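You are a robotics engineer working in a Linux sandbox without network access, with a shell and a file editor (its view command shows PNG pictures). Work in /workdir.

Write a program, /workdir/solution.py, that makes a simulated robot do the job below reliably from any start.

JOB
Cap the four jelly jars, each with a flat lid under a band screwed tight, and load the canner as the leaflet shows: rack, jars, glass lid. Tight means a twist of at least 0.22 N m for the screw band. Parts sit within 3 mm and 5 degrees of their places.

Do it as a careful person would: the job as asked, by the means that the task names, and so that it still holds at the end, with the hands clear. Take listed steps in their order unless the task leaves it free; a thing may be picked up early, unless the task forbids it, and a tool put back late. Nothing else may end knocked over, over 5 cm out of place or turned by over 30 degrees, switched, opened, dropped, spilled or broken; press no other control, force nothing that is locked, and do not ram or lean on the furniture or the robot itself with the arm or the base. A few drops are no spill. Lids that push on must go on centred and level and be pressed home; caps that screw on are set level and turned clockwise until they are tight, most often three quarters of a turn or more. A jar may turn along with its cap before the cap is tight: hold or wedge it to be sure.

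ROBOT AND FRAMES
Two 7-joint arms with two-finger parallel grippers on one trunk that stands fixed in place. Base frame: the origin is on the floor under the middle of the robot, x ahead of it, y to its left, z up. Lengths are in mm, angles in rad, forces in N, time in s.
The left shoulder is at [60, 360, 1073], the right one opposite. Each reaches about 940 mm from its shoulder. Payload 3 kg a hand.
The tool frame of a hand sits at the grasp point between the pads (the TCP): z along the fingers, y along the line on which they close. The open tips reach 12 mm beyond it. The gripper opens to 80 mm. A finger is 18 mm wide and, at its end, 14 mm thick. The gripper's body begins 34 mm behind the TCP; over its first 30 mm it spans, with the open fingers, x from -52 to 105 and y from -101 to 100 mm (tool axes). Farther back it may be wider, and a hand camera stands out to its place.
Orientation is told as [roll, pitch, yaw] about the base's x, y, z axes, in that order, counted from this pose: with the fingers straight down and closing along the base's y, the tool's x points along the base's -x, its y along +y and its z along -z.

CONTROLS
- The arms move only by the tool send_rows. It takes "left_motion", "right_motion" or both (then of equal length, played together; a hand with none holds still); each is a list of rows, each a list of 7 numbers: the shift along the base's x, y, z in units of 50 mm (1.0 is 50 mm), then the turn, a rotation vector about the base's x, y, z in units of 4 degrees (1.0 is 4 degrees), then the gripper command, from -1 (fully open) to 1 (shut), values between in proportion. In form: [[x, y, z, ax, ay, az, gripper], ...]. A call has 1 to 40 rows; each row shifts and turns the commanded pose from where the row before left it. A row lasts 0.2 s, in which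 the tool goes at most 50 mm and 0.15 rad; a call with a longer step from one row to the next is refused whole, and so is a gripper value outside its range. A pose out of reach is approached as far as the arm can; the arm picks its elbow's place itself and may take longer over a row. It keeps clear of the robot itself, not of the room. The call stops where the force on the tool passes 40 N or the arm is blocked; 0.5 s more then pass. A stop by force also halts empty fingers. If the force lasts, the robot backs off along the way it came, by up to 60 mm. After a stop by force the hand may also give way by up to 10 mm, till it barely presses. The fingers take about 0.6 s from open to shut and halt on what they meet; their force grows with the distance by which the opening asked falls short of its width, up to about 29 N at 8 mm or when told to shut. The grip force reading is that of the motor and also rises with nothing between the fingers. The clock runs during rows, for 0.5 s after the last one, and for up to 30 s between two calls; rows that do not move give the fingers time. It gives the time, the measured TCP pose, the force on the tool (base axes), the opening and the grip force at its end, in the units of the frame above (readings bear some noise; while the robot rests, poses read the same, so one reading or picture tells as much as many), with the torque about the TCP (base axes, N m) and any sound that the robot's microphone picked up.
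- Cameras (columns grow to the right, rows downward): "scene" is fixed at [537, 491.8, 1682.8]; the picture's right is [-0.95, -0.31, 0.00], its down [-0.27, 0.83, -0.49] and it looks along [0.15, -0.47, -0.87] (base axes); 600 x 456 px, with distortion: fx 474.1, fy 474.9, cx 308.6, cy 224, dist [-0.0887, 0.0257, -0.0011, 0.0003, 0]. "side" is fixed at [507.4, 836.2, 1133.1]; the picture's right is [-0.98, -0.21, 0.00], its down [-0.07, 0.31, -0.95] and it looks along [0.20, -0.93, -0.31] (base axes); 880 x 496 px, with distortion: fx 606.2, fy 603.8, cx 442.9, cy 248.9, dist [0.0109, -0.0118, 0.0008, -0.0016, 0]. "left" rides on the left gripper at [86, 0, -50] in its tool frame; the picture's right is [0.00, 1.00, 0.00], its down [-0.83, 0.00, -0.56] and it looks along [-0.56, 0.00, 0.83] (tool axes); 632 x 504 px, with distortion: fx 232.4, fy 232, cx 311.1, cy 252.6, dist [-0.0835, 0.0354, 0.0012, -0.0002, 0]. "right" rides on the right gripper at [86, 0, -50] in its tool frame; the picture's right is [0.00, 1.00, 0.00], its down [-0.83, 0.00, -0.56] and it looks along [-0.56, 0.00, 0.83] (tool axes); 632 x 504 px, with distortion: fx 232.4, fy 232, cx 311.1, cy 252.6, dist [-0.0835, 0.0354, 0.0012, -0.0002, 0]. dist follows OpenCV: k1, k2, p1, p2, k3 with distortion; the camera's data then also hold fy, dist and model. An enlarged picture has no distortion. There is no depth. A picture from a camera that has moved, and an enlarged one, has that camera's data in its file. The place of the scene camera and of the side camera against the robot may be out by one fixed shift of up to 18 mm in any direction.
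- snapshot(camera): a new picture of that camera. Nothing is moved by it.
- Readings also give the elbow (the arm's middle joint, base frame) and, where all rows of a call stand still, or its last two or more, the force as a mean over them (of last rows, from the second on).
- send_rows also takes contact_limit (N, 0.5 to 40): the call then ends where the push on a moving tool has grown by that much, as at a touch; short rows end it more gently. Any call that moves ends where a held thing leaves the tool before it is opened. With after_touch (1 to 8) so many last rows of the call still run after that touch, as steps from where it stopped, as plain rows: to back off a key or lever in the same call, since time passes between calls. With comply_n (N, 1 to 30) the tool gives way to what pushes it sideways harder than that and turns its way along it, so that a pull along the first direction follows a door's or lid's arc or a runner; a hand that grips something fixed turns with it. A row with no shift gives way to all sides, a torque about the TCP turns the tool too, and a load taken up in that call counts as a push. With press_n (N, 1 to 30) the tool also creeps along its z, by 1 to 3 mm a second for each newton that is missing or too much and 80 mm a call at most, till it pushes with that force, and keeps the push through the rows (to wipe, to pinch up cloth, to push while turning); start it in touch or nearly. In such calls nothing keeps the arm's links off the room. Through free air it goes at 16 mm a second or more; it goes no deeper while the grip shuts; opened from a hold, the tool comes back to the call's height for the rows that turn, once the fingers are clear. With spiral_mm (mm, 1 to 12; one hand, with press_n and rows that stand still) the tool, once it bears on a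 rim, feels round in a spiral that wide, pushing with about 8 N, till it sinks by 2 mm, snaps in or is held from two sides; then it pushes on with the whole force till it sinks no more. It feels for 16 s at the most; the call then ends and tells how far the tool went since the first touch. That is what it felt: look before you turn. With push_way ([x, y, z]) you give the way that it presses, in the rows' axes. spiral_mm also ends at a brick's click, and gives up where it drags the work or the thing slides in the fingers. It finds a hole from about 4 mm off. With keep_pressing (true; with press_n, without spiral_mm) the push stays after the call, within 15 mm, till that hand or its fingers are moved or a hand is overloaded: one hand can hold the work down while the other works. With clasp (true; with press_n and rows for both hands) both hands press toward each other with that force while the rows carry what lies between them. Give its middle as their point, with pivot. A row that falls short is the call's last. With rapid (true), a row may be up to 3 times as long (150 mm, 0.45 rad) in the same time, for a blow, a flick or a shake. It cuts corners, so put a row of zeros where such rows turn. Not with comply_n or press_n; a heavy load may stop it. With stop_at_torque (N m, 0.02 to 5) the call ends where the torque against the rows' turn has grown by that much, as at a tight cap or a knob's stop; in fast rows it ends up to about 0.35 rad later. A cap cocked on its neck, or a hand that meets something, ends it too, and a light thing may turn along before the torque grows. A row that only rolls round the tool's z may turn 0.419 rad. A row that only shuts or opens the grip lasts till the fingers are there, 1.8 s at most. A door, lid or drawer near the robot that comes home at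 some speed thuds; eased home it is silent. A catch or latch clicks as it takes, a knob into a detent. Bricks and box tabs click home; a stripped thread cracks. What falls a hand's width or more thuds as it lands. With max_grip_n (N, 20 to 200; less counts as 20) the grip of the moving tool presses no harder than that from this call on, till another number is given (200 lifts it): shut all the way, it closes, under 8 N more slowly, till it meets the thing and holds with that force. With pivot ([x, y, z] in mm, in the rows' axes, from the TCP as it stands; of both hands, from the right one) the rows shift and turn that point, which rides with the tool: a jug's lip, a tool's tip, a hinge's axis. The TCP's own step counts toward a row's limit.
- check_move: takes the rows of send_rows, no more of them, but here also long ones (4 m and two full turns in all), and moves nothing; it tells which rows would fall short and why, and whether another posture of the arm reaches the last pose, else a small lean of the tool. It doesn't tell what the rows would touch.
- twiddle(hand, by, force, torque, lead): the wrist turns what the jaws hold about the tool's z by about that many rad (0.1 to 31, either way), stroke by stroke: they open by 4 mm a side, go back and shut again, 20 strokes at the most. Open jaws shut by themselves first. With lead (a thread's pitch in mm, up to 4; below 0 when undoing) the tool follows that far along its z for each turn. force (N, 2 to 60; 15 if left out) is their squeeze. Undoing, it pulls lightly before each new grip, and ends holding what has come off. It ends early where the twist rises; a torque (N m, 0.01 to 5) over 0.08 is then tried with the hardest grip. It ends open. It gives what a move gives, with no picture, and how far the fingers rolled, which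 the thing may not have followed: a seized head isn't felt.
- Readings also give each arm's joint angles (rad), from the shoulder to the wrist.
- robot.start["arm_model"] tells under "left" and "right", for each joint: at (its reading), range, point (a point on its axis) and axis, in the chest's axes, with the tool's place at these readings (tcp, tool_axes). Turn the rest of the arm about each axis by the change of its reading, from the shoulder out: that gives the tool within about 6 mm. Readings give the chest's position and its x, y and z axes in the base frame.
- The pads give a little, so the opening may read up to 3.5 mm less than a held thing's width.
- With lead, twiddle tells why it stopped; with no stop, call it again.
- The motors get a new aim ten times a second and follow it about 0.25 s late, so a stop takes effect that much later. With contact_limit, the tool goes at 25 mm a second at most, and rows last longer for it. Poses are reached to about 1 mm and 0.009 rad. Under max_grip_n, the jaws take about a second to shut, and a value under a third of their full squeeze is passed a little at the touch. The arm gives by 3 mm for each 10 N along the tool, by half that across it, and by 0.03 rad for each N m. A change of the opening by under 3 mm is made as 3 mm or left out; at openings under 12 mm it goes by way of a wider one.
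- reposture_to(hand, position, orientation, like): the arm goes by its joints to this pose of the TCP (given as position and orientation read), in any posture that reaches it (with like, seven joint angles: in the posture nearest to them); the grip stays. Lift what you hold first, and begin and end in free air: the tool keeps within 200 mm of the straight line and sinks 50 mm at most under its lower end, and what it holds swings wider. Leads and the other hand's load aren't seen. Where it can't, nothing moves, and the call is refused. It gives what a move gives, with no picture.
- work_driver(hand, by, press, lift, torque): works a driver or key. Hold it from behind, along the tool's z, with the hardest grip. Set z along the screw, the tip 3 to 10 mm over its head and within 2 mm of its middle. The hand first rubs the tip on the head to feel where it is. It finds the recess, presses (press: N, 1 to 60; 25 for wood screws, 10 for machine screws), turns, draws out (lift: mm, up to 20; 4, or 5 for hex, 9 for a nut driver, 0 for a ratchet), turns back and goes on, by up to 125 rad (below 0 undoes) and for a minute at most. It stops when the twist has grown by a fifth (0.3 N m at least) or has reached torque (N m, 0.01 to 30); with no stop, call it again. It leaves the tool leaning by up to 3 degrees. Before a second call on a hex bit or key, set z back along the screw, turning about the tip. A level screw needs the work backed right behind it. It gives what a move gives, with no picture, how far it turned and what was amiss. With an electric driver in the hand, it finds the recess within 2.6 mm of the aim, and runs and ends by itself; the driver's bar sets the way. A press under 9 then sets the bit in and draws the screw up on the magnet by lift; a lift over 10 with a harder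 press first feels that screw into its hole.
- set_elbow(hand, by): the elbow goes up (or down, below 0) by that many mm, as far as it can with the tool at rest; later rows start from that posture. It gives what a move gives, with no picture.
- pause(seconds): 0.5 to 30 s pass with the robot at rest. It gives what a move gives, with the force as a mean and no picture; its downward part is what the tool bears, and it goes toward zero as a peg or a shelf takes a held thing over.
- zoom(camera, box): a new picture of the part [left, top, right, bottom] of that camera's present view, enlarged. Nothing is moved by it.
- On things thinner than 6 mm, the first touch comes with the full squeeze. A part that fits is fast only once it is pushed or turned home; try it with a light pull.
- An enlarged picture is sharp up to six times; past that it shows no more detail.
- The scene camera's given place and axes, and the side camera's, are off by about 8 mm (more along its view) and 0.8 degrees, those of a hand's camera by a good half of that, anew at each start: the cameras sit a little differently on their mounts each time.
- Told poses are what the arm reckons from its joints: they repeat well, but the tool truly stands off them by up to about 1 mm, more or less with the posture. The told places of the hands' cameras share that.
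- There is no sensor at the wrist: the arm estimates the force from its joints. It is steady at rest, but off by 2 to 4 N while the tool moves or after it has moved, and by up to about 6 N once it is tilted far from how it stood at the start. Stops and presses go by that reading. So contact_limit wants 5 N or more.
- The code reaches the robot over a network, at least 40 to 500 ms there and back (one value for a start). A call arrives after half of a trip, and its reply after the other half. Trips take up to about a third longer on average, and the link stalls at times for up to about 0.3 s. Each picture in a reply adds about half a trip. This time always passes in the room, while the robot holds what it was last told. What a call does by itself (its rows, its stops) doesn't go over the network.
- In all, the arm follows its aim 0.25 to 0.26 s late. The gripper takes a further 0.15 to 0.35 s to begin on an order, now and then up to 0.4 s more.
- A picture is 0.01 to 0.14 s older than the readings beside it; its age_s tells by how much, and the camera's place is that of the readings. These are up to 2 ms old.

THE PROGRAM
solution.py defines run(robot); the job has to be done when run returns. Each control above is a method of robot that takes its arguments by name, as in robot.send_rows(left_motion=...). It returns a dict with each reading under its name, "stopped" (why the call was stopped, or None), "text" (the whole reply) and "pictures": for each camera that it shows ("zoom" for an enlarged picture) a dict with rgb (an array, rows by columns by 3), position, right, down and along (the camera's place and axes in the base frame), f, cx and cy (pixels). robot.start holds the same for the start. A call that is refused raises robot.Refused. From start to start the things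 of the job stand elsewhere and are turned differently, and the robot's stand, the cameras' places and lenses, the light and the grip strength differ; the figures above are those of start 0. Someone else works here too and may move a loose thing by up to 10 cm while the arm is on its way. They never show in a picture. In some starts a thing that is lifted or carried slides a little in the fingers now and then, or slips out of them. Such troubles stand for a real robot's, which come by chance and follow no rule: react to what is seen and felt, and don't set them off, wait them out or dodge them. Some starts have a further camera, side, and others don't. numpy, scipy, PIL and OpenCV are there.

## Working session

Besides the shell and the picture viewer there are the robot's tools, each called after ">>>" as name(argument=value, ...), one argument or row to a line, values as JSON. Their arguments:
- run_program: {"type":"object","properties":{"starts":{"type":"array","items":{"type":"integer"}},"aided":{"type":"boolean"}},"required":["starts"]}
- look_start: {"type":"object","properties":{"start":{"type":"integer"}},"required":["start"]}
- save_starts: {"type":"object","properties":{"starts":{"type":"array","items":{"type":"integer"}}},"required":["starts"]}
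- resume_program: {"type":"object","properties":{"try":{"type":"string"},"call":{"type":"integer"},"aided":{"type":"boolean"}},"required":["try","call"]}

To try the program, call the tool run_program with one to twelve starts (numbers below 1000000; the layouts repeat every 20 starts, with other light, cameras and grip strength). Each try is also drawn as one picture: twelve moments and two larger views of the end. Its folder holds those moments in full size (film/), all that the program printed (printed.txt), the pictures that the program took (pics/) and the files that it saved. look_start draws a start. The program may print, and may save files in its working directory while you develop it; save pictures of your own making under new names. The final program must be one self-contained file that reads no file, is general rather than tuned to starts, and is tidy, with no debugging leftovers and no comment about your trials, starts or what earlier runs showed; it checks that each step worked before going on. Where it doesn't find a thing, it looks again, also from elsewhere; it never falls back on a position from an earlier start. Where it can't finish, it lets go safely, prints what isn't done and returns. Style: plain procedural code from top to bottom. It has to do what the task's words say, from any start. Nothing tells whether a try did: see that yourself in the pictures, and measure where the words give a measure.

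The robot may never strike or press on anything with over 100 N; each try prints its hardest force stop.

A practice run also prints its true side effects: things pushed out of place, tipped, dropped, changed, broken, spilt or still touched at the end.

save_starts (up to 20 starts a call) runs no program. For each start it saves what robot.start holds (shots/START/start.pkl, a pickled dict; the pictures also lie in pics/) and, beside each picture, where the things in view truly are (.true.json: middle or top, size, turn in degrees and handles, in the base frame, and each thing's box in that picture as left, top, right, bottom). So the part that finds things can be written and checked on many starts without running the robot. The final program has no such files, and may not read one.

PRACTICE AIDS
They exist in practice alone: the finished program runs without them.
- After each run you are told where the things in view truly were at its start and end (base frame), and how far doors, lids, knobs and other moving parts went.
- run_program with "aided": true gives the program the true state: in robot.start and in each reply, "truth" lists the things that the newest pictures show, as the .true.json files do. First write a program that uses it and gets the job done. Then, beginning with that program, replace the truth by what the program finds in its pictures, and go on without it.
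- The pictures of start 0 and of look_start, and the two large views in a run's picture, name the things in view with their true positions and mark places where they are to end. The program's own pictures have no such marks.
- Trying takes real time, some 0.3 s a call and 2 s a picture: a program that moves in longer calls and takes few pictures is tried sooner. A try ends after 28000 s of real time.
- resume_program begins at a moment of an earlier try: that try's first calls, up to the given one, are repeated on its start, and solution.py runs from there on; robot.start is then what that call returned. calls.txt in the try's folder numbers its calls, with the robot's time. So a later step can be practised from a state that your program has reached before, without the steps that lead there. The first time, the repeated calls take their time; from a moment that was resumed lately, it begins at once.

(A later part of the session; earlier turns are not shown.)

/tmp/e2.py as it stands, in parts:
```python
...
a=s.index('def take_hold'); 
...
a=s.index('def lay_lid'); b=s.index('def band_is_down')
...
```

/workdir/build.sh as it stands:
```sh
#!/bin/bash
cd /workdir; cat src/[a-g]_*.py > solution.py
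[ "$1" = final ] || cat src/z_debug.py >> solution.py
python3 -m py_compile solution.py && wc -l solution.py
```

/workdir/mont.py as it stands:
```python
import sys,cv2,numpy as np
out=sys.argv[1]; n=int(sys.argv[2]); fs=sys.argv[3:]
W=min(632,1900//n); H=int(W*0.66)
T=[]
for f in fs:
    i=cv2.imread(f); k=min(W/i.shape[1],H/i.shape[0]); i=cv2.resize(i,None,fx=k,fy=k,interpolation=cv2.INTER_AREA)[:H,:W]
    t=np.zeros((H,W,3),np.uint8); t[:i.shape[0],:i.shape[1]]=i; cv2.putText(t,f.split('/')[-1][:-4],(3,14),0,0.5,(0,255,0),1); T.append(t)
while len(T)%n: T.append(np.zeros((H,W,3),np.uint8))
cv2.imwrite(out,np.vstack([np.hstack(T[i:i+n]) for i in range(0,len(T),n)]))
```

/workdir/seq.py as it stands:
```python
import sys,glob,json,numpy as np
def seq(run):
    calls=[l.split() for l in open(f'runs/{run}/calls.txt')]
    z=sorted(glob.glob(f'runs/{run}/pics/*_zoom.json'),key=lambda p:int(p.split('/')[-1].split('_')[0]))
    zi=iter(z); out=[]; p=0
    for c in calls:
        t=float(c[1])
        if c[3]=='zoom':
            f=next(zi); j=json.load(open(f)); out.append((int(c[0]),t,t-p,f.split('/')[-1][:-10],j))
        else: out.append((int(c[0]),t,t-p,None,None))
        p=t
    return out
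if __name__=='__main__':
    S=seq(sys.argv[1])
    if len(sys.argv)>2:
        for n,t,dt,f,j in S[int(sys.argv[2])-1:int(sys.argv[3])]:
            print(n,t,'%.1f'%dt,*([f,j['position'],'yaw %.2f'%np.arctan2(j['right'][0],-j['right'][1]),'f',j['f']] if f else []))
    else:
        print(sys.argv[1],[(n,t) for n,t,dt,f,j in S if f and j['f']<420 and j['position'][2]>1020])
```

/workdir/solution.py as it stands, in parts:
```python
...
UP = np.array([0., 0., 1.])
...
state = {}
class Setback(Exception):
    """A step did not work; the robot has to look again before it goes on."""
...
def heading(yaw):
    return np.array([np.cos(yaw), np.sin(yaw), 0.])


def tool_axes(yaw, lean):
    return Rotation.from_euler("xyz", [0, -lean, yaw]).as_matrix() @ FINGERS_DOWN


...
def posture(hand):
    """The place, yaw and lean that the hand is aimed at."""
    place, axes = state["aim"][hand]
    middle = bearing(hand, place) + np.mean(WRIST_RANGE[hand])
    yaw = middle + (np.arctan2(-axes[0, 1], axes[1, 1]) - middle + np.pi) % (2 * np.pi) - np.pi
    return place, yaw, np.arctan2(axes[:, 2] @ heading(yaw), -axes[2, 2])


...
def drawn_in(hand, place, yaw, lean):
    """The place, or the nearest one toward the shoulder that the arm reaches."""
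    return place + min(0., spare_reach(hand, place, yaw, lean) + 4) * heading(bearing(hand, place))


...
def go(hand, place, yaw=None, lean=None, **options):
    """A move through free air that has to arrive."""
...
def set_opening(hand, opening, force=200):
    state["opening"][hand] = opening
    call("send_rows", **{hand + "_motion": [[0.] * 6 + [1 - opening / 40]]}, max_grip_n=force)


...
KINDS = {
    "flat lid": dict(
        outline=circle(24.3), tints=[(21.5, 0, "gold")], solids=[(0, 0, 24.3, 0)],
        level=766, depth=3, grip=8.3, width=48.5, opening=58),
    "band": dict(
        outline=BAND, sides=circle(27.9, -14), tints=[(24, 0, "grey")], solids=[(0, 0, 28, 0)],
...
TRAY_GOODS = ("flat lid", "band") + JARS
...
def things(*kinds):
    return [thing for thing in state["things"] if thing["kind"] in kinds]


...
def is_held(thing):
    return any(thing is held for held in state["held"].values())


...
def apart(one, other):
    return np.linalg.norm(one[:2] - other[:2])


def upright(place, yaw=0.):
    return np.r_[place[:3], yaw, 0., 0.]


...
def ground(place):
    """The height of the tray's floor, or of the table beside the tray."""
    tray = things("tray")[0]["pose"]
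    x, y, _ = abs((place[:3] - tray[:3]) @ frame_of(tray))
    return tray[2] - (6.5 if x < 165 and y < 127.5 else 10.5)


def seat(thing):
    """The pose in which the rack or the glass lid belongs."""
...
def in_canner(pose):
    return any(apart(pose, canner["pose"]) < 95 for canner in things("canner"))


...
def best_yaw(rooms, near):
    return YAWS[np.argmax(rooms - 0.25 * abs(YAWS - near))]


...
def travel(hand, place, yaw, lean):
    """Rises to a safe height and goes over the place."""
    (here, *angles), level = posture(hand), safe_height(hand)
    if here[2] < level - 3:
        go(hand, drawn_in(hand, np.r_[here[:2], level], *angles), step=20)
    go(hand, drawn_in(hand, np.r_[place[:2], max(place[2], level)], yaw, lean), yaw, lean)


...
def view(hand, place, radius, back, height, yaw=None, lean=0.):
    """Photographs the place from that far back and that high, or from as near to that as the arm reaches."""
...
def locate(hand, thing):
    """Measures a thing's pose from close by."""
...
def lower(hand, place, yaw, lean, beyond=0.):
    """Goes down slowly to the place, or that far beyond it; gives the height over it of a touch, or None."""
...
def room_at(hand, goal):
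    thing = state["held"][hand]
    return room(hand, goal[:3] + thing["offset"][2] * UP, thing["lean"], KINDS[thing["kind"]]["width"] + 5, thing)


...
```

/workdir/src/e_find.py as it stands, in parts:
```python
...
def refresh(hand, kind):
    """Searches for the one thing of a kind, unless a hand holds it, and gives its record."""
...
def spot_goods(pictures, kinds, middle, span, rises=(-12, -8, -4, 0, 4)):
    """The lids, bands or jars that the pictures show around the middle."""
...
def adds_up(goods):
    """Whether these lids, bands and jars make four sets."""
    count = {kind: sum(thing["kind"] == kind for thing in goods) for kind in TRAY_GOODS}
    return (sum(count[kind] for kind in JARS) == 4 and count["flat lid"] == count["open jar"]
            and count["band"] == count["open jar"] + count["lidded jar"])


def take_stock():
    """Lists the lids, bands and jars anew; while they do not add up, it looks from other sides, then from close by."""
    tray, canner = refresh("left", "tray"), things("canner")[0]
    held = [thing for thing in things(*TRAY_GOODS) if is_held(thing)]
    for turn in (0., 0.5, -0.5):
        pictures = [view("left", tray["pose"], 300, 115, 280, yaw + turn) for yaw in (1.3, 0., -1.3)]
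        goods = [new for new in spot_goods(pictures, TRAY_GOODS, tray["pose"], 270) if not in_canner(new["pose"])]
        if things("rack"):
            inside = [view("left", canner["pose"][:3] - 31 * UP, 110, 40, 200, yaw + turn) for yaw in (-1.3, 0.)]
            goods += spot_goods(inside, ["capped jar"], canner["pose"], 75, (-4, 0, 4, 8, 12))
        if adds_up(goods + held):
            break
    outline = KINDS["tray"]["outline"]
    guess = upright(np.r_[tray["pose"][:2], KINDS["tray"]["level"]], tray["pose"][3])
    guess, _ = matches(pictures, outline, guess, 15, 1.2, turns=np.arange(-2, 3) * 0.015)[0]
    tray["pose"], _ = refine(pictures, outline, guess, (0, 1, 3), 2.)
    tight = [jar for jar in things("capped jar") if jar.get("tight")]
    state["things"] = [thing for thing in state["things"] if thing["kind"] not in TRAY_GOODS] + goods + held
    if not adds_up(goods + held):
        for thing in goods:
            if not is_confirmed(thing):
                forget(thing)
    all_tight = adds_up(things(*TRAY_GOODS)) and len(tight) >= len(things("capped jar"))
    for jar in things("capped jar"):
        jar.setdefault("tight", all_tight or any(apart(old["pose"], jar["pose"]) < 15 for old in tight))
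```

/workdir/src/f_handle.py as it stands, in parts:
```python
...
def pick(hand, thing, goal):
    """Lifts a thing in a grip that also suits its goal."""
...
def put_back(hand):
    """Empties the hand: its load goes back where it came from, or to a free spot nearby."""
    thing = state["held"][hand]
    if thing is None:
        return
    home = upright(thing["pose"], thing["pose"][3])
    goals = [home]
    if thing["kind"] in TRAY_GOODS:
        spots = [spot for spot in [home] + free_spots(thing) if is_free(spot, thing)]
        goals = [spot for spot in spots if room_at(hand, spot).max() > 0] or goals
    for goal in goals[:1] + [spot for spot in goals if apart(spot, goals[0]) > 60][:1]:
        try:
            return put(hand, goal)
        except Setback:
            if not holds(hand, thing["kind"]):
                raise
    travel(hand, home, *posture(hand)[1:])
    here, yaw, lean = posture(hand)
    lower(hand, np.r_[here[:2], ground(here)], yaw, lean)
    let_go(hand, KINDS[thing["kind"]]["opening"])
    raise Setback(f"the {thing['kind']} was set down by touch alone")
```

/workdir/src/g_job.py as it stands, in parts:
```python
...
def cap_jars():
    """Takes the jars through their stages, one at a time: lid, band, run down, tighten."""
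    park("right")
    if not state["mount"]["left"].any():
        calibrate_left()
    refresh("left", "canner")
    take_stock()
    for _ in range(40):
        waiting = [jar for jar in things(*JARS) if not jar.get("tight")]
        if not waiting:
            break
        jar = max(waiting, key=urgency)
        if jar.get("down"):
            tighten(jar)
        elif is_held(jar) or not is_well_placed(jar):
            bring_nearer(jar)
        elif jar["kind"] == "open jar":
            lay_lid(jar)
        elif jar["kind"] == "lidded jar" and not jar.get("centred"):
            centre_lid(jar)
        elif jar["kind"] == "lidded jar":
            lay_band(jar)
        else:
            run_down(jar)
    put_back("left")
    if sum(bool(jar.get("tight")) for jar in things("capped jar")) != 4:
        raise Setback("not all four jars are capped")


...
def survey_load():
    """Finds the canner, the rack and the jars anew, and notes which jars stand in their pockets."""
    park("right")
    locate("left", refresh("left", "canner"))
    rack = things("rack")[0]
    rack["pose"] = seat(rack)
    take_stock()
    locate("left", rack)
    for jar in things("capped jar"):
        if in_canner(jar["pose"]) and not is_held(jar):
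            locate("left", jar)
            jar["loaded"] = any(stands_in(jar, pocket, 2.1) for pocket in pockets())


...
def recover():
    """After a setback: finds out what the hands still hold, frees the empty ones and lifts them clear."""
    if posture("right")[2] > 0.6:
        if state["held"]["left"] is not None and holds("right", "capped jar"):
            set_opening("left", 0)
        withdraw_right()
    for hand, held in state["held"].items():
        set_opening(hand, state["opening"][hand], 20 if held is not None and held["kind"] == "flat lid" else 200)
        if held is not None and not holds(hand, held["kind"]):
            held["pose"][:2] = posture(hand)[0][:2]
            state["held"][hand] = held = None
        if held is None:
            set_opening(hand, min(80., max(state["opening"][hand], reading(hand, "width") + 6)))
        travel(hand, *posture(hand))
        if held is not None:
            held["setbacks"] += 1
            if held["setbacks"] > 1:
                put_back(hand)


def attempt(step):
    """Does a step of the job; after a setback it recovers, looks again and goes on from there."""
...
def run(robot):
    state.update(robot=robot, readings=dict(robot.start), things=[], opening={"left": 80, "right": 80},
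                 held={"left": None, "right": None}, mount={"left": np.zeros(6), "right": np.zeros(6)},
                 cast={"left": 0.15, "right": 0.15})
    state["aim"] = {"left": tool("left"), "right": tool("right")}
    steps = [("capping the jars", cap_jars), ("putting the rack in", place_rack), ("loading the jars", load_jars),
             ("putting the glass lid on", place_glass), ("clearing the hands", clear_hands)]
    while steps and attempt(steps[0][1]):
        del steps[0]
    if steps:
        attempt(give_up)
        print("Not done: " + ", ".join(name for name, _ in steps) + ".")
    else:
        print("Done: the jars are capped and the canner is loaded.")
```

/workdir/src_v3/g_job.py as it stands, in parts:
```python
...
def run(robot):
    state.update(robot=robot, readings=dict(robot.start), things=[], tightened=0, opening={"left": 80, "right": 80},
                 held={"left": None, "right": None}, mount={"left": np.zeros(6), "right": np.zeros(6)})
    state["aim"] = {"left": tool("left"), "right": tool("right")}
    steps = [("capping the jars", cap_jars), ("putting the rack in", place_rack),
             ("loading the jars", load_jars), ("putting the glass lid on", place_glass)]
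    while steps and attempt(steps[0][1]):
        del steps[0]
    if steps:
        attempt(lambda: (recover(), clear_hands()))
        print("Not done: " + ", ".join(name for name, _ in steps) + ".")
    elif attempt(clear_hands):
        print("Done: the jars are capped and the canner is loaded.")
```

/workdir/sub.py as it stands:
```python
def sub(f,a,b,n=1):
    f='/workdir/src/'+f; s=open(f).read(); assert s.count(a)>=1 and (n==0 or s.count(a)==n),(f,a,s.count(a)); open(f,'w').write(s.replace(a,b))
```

View /workdir/v/m.png

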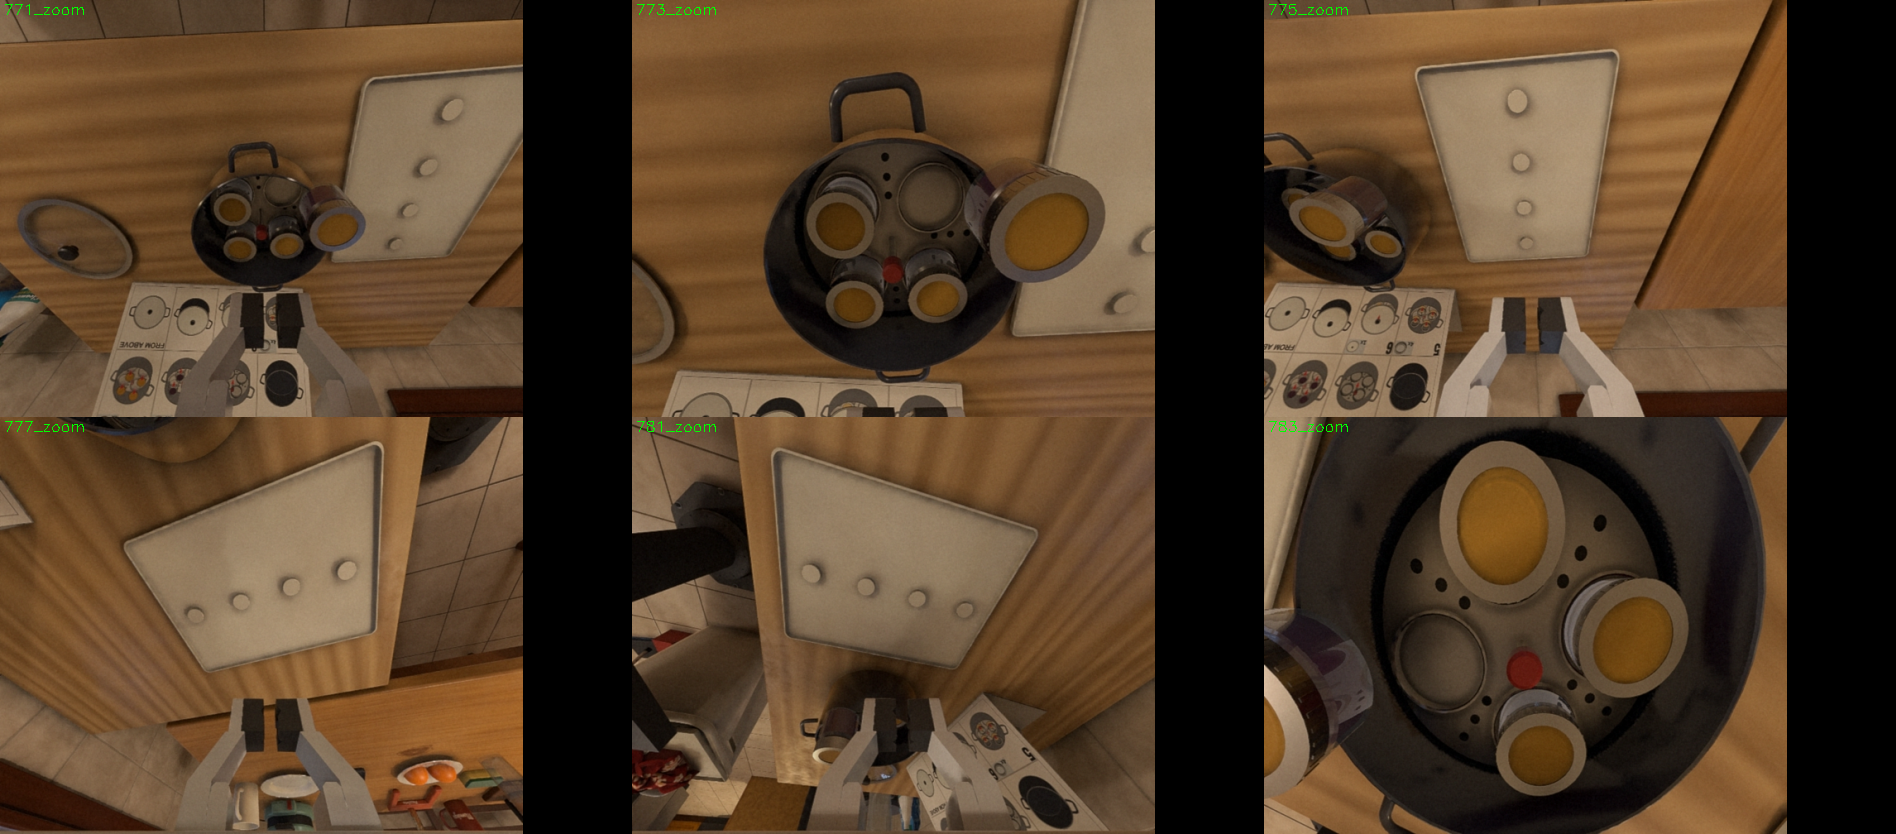

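```bash
cd /workdir && python3 seq.py 030_start533 722 760 | grep -v '^[0-9]* [0-9.]* [0-9.]*$' | cut -c1-70; P=runs/030_start533/pics; python3 mont.py v/m.png 4 $(python3 seq.py 030_start533 724 770 | awk -v P=$P 'NF>3{print P"/"$4"_zoom.png"}' | head -12)
```

```text
723 1210.6 0.1 783 [803.1, 4.0, 1021.8] yaw 0.66 f 415.8
725 1211.8 0.1 785 [804.3, 4.7, 1020.3] yaw 0.66 f 414.4
728 1220.3 0.1 788 [754.0, 136.3, 1037.7] yaw -1.49 f 227.1
730 1223.1 0.1 790 [645.7, 193.2, 1038.4] yaw -2.61 f 227.1
732 1226.3 0.1 792 [664.5, 333.2, 1037.9] yaw 2.34 f 227.1
734 1235.4 0.1 794 [804.0, 4.9, 1018.8] yaw 0.66 f 414.4
736 1236.6 0.1 796 [804.0, 5.1, 1018.9] yaw 0.66 f 414.4
738 1242.9 0.1 798 [666.1, 167.5, 1038.0] yaw -2.34 f 227.1
740 1246.0 0.0 801 [645.6, 307.8, 1038.1] yaw 2.62 f 227.2
742 1249.0 0.1 803 [769.1, 363.3, 1038.7] yaw 1.36 f 227.1
744 1257.7 0.1 805 [803.8, 4.6, 1020.5] yaw 0.66 f 414.4
746 1258.9 0.1 807 [803.8, 4.7, 1020.4] yaw 0.66 f 414.4
748 1261.0 0.1 809 [743.4, -55.5, 940.2] yaw 0.66 f 481.5
750 1263.3 0.1 811 [826.3, -61.0, 940.1] yaw -0.12 f 481.5
752 1265.0 0.1 813 [821.5, 20.6, 939.0] yaw -0.11 f 481.5
754 1266.9 0.1 815 [806.8, -24.9, 1036.9] yaw -0.11 f 479.5
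756 1269.1 0.1 817 [747.7, -64.2, 941.1] yaw -0.11 f 481.5
758 1270.9 0.1 819 [826.0, -60.2, 941.5] yaw -0.11 f 481.5
760 1272.8 0.3 821 [821.1, 20.9, 940.5] yaw -0.11 f 479.5
```

View /workdir/v/m.png

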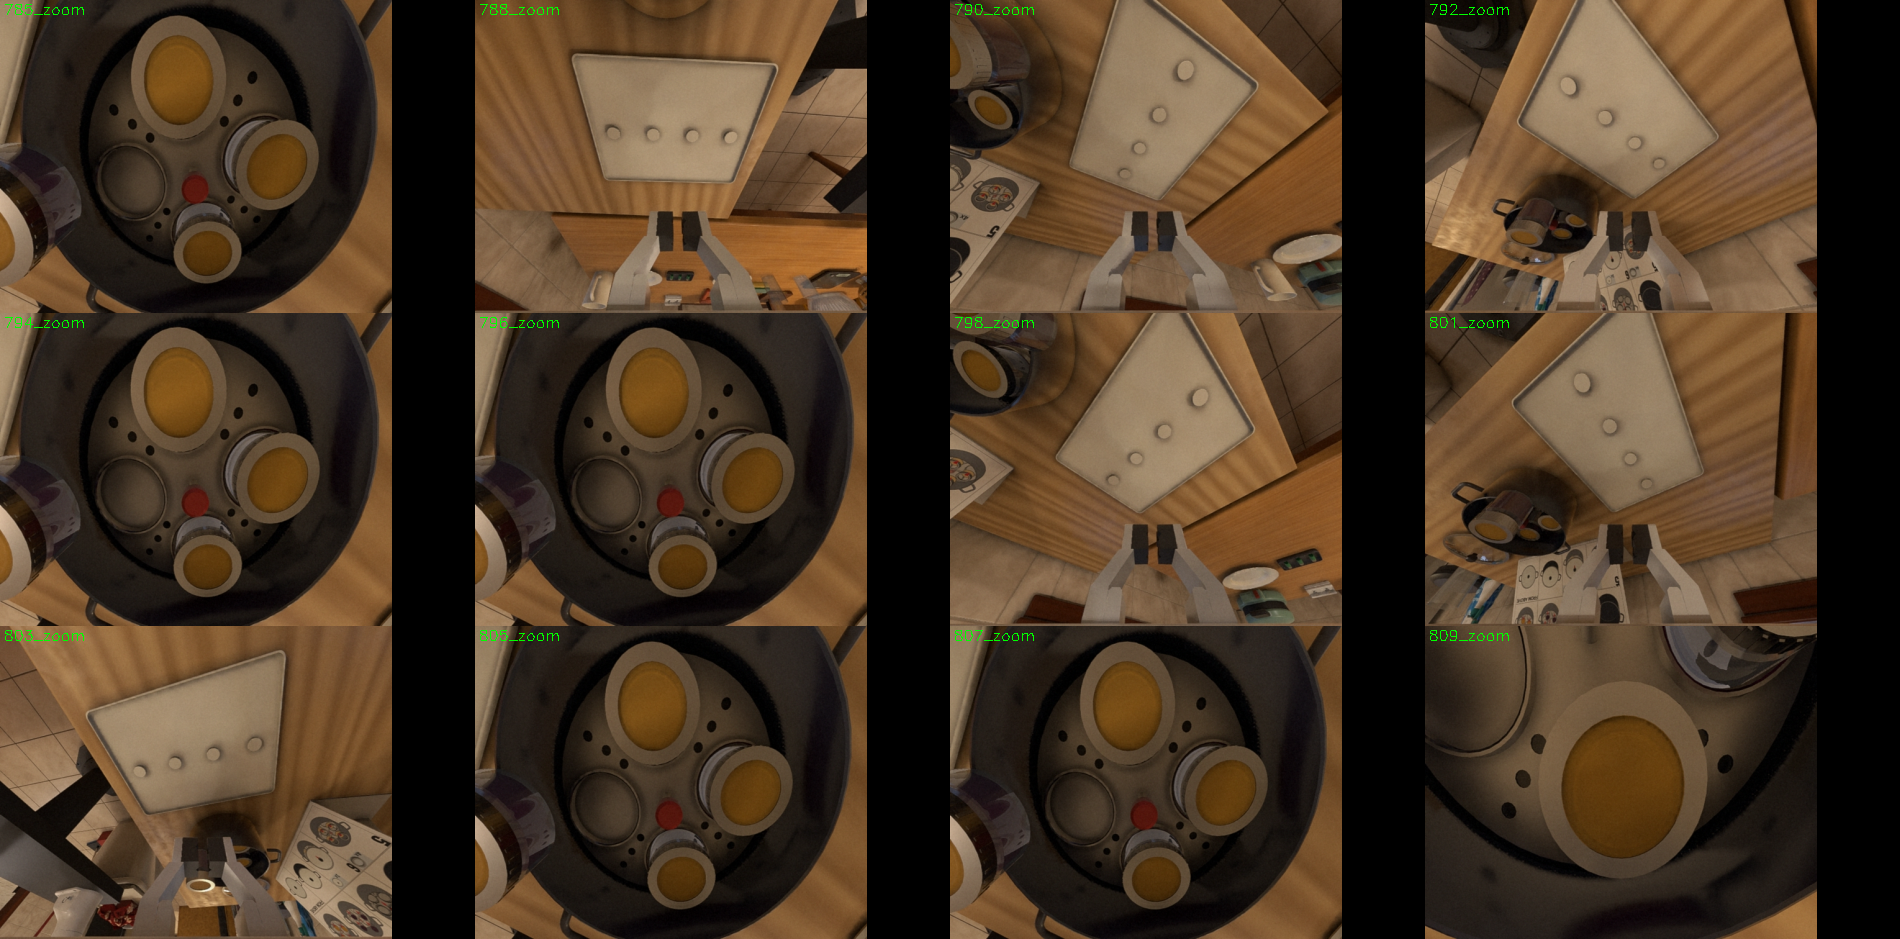

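```bash
cd /workdir && python3 seq.py 030_start533 761 800 | grep -v '^[0-9]* [0-9.]* [0-9.]*$' | cut -c1-70 | head -9; P=runs/030_start533/pics; python3 mont.py v/m.png 4 $(python3 seq.py 030_start533 749 800 | awk -v P=$P 'NF>3{print P"/"$4"_zoom.png"}' | sed -n '1p;2p;3p;4p;7p;8p;9p;10p'); cp -r src src_v4; grep -n "def take_stock" -r src; grep -n "def put_back" -r src; cat sub.py
```

```text
768 1284.5 0.1 829 [641.9, -17.6, 1081.9] yaw 3.11 f 338.7
770 1287.7 0.1 831 [652.7, -17.5, 1062.2] yaw 3.11 f 355.5
772 1291.6 0.1 833 [610.1, 258.0, 1080.3] yaw 3.11 f 240.4
774 1296.1 0.1 835 [707.0, 146.7, 1044.5] yaw -1.85 f 227.1
776 1299.3 0.1 837 [623.0, 260.6, 1044.5] yaw 3.11 f 227.2
778 1302.2 0.0 839 [707.4, 368.2, 1044.5] yaw 1.85 f 227.1
780 1310.7 0.1 841 [806.1, 0.8, 1020.8] yaw 0.59 f 417.3
782 1311.9 0.1 844 [805.1, 1.5, 1021.7] yaw 0.59 f 414.4
784 1319.6 0.1 846 [747.1, 144.9, 1044.6] yaw -1.50 f 227.1
src/e_find.py:144:def take_stock():
src/f_handle.py:140:def put_back(hand):
def sub(f,a,b,n=1):
    f='/workdir/src/'+f; s=open(f).read(); assert s.count(a)>=1 and (n==0 or s.count(a)==n),(f,a,s.count(a)); open(f,'w').write(s.replace(a,b))
```

View /workdir/v/m.png

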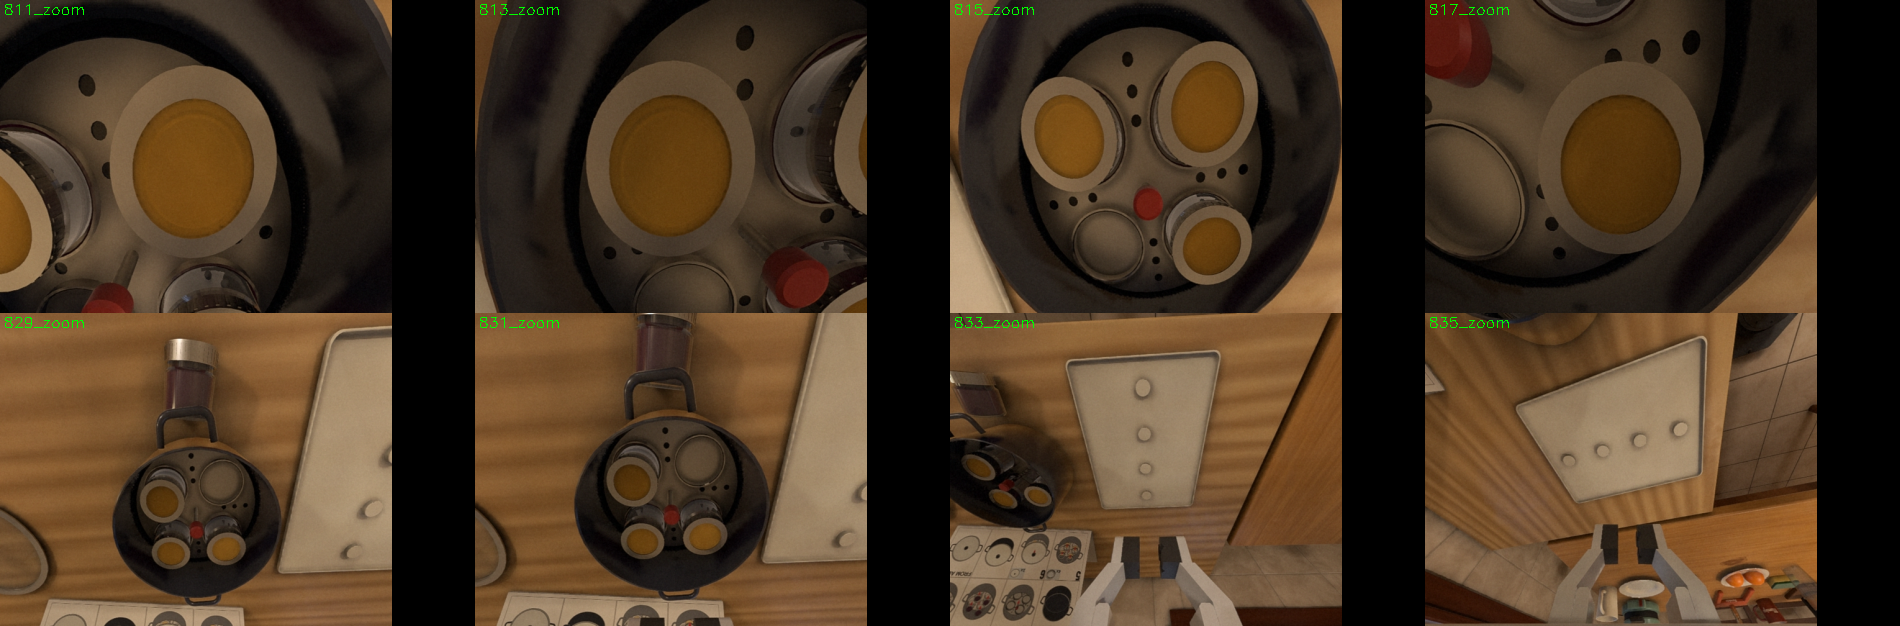

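```bash
cd /workdir && python3 - <<'E'
from sub import sub
sub('e_find.py','''def take_stock():
''','''def spot_stray(pictures, goods, turn):
    """One more capped jar, if there is one: it may have landed beside the canner, on its rim or on another thing."""
    tray, canner = things("tray")[0]["pose"], things("canner")[0]["pose"]
    rises = np.arange(-8, 100, 4.)
    around = [view("left", canner, 220, 110, 230, yaw + turn) for yaw in (-1.3, 0., 1.3)]
    seen = spot_goods(around, ["capped jar"], canner, 170, rises)
    seen += spot_goods(pictures, ["capped jar"], tray, 200, rises)
    return [dict(new, stray=True) for new in seen if all(apart(new["pose"], old["pose"]) > 35 for old in goods)][:1]


def take_stock():
''')
sub('e_find.py','''        if adds_up(goods + held):
            break
''','''        if not adds_up(goods + held) and things("capped jar"):
            goods += spot_stray(pictures, goods, turn)
        if adds_up(goods + held) or any(thing.get("stray") for thing in goods):
            break
''')
sub('f_handle.py','''    raise Setback(f"the {thing['kind']} was set down by touch alone")
''','''    raise Setback(f"the {thing['kind']} was set down by touch alone")


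def gather_goods():
    """Takes stock; a stray jar is lifted at once, since it may topple, or hide what it stands on."""
    take_stock()
    for jar in things("capped jar"):
        if jar.pop("stray", False):
            pick("left", jar, jar["pose"])
            jar["pose"][2] = ground(jar["pose"]) + KINDS["capped jar"]["depth"]
            take_stock()
''')
sub('g_job.py','''    refresh("left", "canner")
    take_stock()
''','''    refresh("left", "canner")
    gather_goods()
''')
sub('g_job.py','''    rack["pose"] = seat(rack)
    take_stock()
''','''    rack["pose"] = seat(rack)
    gather_goods()
''')
sub('g_job.py','''    """After a setback: finds out what the hands still hold, frees the empty ones and lifts them clear."""
''','''    """After a setback: finds out what the hands still hold, frees the empty ones and lifts them clear.

    Until it is seen again, a lost thing counts as standing under the hand, as high as the canner's rim.
    """
''')
sub('g_job.py','''            held["pose"][:2] = posture(hand)[0][:2]
''','''            held["pose"][:3] = *posture(hand)[0][:2], KINDS["canner"]["level"] + KINDS[held["kind"]]["depth"]
''')
sub('g_job.py','''             ("putting the glass lid on", place_glass), ("clearing the hands", clear_hands)]
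    while steps and attempt(steps[0][1]):
        del steps[0]
    if steps:
        attempt(give_up)
        print("Not done: " + ", ".join(name for name, _ in steps) + ".")
    else:
        print("Done: the jars are capped and the canner is loaded.")
''','''             ("putting the glass lid on", place_glass)]
    while steps and attempt(steps[0][1]):
        del steps[0]
    undone = [name for name, _ in steps]
    if not attempt(give_up if undone else clear_hands):
        undone.append("clearing the hands")
    print(f"Not done: {', '.join(undone)}." if undone else "Done: the jars are capped and the canner is loaded.")
''')
E
./build.sh final; awk 'length>120' solution.py; grep -n "def take_stock" -A32 solution.py
```

```text
1307 solution.py
738:def take_stock():
739-    """Lists the lids, bands and jars anew; while they do not add up, it looks from other sides, then from close by."""
740-    tray, canner = refresh("left", "tray"), things("canner")[0]
741-    held = [thing for thing in things(*TRAY_GOODS) if is_held(thing)]
742-    for turn in (0., 0.5, -0.5):
743-        pictures = [view("left", tray["pose"], 300, 115, 280, yaw + turn) for yaw in (1.3, 0., -1.3)]
744-        goods = [new for new in spot_goods(pictures, TRAY_GOODS, tray["pose"], 270) if not in_canner(new["pose"])]
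745-        if things("rack"):
746-            inside = [view("left", canner["pose"][:3] - 31 * UP, 110, 40, 200, yaw + turn) for yaw in (-1.3, 0.)]
747-            goods += spot_goods(inside, ["capped jar"], canner["pose"], 75, (-4, 0, 4, 8, 12))
748-        if not adds_up(goods + held) and things("capped jar"):
749-            goods += spot_stray(pictures, goods, turn)
750-        if adds_up(goods + held) or any(thing.get("stray") for thing in goods):
751-            break
752-    outline = KINDS["tray"]["outline"]
753-    guess = upright(np.r_[tray["pose"][:2], KINDS["tray"]["level"]], tray["pose"][3])
754-    guess, _ = matches(pictures, outline, guess, 15, 1.2, turns=np.arange(-2, 3) * 0.015)[0]
755-    tray["pose"], _ = refine(pictures, outline, guess, (0, 1, 3), 2.)
756-    tight = [jar for jar in things("capped jar") if jar.get("tight")]
757-    state["things"] = [thing for thing in state["things"] if thing["kind"] not in TRAY_GOODS] + goods + held
758-    if not adds_up(goods + held):
759-        for thing in goods:
760-            if not is_confirmed(thing):
761-                forget(thing)
762-    all_tight = adds_up(things(*TRAY_GOODS)) and len(tight) >= len(things("capped jar"))
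763-    for jar in things("capped jar"):
764-        jar.setdefault("tight", all_tight or any(apart(old["pose"], jar["pose"]) < 15 for old in tight))
765-
766-
767-# ---------------------------------------------------------------- picking up and putting down
768-
769-def lower(hand, place, yaw, lean, beyond=0.):
770-    """Goes down slowly to the place, or that far beyond it; gives the height over it of a touch, or None."""
```

```bash
cd /workdir && cat > src/y_stray.py <<'E'

# ---- practice test: leave a jar somewhere unknown to the program ----
_CAP=['open','band','peg']; _LOAD=['tray jar','rim','canner jar','table','rim2']
def _leave(hand,jar,what):
    c=things('canner')[0]['pose']; others=[t for t in things(*TRAY_GOODS) if t is not jar]
    def top(ts):
        ts=sorted(ts,key=lambda t:t['pose'][0])
        return locate(hand,ts[0])[:3].copy() if ts and hand=='left' else None
    if what=='open': p=top([t for t in others if t['kind']=='open jar'])
    if what=='band':
        p=top([t for t in others if t['kind']=='band']); p=None if p is None else p+[3,2,0]
    if what=='peg':
        tr=things('tray')[0]['pose']; ps=[np.r_[tr[:2]+x*heading(tr[3])[:2],763] for x in (-120,-40,40,120)]
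        ps=[q for q in ps if all(apart(q,t['pose'])>30 for t in others)]; p=min(ps,key=lambda q:q[0]) if ps else None
    if what=='tray jar':
        p=top([t for t in others if not in_canner(t['pose'])]); p=None if p is None else p+[6,-5,0]
    if what=='canner jar':
        p=top([t for t in others if t.get('loaded')]); p=None if p is None else p+[-3,2,0]
    if what=='rim': p=c[:3]+98.8*heading(1.6)
    if what=='rim2': p=c[:3]+98.8*heading(2.3)
    if what=='table': p=np.r_[c[0]-135,c[1]-125,750]
    if p is None: return False
    def act():
        goal=upright(p+62.6*UP); print('LEAVE',what,goal[:3])
        yaw=best_yaw(room_at(hand,goal),posture(hand)[1]); place=goal[:3]-tool_axes(yaw,jar['lean'])@jar['offset']
        travel(hand,place+20*UP,yaw,jar['lean']); lower(hand,place,yaw,jar['lean'],beyond=7)
        set_opening(hand,70); go(hand,drawn_in(hand,np.r_[place[:2],948.],yaw,jar['lean'])); state['opening'][hand]=0
        raise Setback('TEST '+what)
    return act
_tighten=tighten
def tighten(jar):
    if _CAP and not is_held(jar) and not state.get('skip'):
        act=_leave('left',jar,_CAP[0])
        if act: _CAP.pop(0); pick('left',jar,jar['pose']); state['skip']=True; act()
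    state['skip']=False
    return _tighten(jar)
_load_jar=load_jar
def load_jar(hand,jar,pocket):
    if _LOAD and hand=='left' and not is_held(jar):
        act=_leave(hand,jar,_LOAD[0])
        if act: _LOAD.pop(0); pick(hand,jar,pocket); act()
    elif _LOAD and hand=='left' and _LOAD[0] in('rim','rim2','table') and len([j for j in things('capped jar') if j.get('loaded')])==3:
        _leave(hand,jar,_LOAD.pop(0))()
    return _load_jar(hand,jar,pocket)
_m2=matches
def matches(*a,**k):
    r=_m2(*a,**k)
    if len(a)>5 and len(a[5])>20 and k.get('count')==12: print('STRAY',_N[0],*[f"{p[:3].round().astype(int).tolist()}:{s:.2f}".replace(' ','') for p,s in r[:7]])
    return r
E
python3 - <<'E'
s=open('/workdir/src/y_stray.py').read()
# keep the harness's frame-based prints working: put the STRAY print into a wrapper used only by spot_stray
s=s[:s.index('_m2=matches')]+'''_ss=spot_stray
def spot_stray(*a):
    global matches
    m=matches
    def loud(*a,**k):
        r=m(*a,**k); print('STRAY',_N[0],*[f"{p[:3].round().astype(int).tolist()}:{s:.2f}".replace(' ','') for p,s in r[:7]]); return r
    matches=loud
    try: return _ss(*a)
    finally: matches=m
'''
open('/workdir/src/y_stray.py','w').write(s)
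E
./build.sh && cat src/y_stray.py >> solution.py && python3 -m py_compile solution.py
```

```text
1376 solution.py
```

>>> run_program(
  starts=[533,300],
  aided=true,
)

```text
start 533: the program ran to its end; ended at 1518 s after 875 calls; force stops 1, the hardest at 48 N; side effects: none; picture: runs/031_start533/film.png
truly, at the start (base frame, mm): enamel canner middle [773.0, -20.0, 800.0], turned 4.0 degrees; jar rack middle [654.0, -271.0, 792.0], turned -88.0 degrees; glass canner lid middle [840.0, -400.0, 771.0], turned -90.0 degrees; grape jelly jar middle [623.0, 167.0, 784.0], turned -88.0 degrees; flat jar lid middle [621.0, 250.0, 765.0], turned -88.0 degrees; grape jelly jar middle [703.0, 170.0, 784.0], turned -88.0 degrees; flat jar lid middle [700.0, 252.0, 765.0], turned -88.0 degrees; grape jelly jar middle [783.0, 172.0, 784.0], turned -88.0 degrees; flat jar lid middle [780.0, 255.0, 765.0], turned -88.0 degrees; grape jelly jar middle [863.0, 175.0, 784.0], turned -88.0 degrees; flat jar lid middle [860.0, 258.0, 765.0], turned -88.0 degrees; screw band middle [618.0, 333.0, 761.0], turned -88.0 degrees; screw band middle [698.0, 335.0, 761.0], turned -88.0 degrees; screw band middle [778.0, 338.0, 761.0], turned -88.0 degrees; screw band middle [857.0, 341.0, 761.0], turned -88.0 degrees; canning tray middle [740.0, 254.0, 756.0], turned -88.0 degrees
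truly, at the end (base frame, mm): enamel canner middle [774.0, -22.0, 800.0], turned 4.0 degrees; jar rack middle [654.0, -271.0, 792.0], turned -88.0 degrees; glass canner lid middle [840.0, -400.0, 771.0], turned -90.0 degrees; grape jelly jar middle [748.0, 119.0, 787.0], turned -110.0 degrees; flat jar lid middle [769.0, 99.0, 783.0], turned -110.0 degrees; grape jelly jar middle [777.0, 339.0, 784.0], turned -46.0 degrees; flat jar lid middle [695.0, 335.0, 814.0], turned -66.0 degrees; grape jelly jar middle [695.0, 336.0, 784.0], turned -63.0 degrees; flat jar lid middle [777.0, 338.0, 814.0], turned 135.0 degrees; grape jelly jar middle [863.0, 175.0, 784.0], turned -88.0 degrees; flat jar lid middle [861.0, 258.0, 765.0], turned -88.0 degrees; screw band middle [777.0, 339.0, 809.0], turned -136.0 degrees; screw band middle [766.0, 102.0, 783.0], turned 43.0 degrees; screw band middle [695.0, 336.0, 809.0], turned -158.0 degrees; screw band middle [858.0, 341.0, 761.0], turned -88.0 degrees; canning tray middle [741.0, 254.0, 756.0], turned -88.0 degrees
                                                                                                                                                                                                                                                                                                                                                                                                                                                                                                                                                                                                                                                                                                                                                                                                                                                                                                                                                                                                                                                                                                                                                                                                                                                                                                                                                                      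                                                                                                                                                                                                                                                                                                                                                                                                                                                                                                                                                                                                                                                                                                                                                                                                                                                                                                                                                                                                                                                                                                                                                                                                                          end

start 300: the program ran to its end; ended at 1256 s after 622 calls; force stops 0; side effects: none; picture: runs/031_start300/film.png
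truly, at the start (base frame, mm): enamel canner middle [697.0, -32.0, 800.0], turned 3.0 degrees; jar rack middle [650.0, -278.0, 792.0], turned -89.0 degrees; glass canner lid middle [840.0, -400.0, 771.0], turned -90.0 degrees; grape jelly jar middle [619.0, 172.0, 784.0], turned -92.0 degrees; flat jar lid middle [621.0, 255.0, 765.0], turned -92.0 degrees; grape jelly jar middle [699.0, 170.0, 784.0], turned -92.0 degrees; flat jar lid middle [701.0, 253.0, 765.0], turned -92.0 degrees; grape jelly jar middle [779.0, 167.0, 784.0], turned -92.0 degrees; flat jar lid middle [781.0, 250.0, 765.0], turned -92.0 degrees; grape jelly jar middle [859.0, 165.0, 784.0], turned -92.0 degrees; flat jar lid middle [861.0, 248.0, 765.0], turned -92.0 degrees; screw band middle [624.0, 338.0, 761.0], turned -92.0 degrees; screw band middle [704.0, 336.0, 761.0], turned -92.0 degrees; screw band middle [784.0, 333.0, 761.0], turned -92.0 degrees; screw band middle [864.0, 331.0, 761.0], turned -92.0 degrees; canning tray middle [741.0, 251.0, 756.0], turned -92.0 degrees
truly, at the end (base frame, mm): enamel canner middle [697.0, -32.0, 800.0], turned 3.0 degrees; jar rack middle [650.0, -278.0, 792.0], turned -89.0 degrees; glass canner lid middle [840.0, -400.0, 771.0], turned -90.0 degrees; grape jelly jar middle [675.0, 100.0, 778.0], turned 82.0 degrees; flat jar lid middle [646.0, 105.0, 777.0], turned 82.0 degrees; grape jelly jar middle [699.0, 170.0, 784.0], turned -92.0 degrees; flat jar lid middle [701.0, 253.0, 765.0], turned -92.0 degrees; grape jelly jar middle [780.0, 169.0, 784.0], turned -61.0 degrees; flat jar lid middle [780.0, 169.0, 814.0], turned -113.0 degrees; grape jelly jar middle [859.0, 165.0, 784.0], turned -86.0 degrees; flat jar lid middle [861.0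, 248.0, 765.0], turned -92.0 degrees; screw band middle [624.0, 338.0, 761.0], turned -92.0 degrees; screw band middle [650.0, 104.0, 778.0], turned -98.0 degrees; screw band middle [780.0, 169.0, 809.0], turned -158.0 degrees; screw band middle [864.0, 331.0, 761.0], turned -92.0 degrees; canning tray middle [741.0, 251.0, 756.0], turned -92.0 degrees
                                                                                                                                                                                                                                                                                                                                                                                                                                                                                                                                                                                                                                                                                                                                                                                                                                                                                                                                                                                                                                                                                                                                                                                                                                                                                                                                                                                                                                                                                                                                                                                                                                                                                                                                                                                                                                                                                                                                                                                                                                                                                                                            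                                                                                                                                                                                                                                                                                                                                                                                                                                                                    end
```

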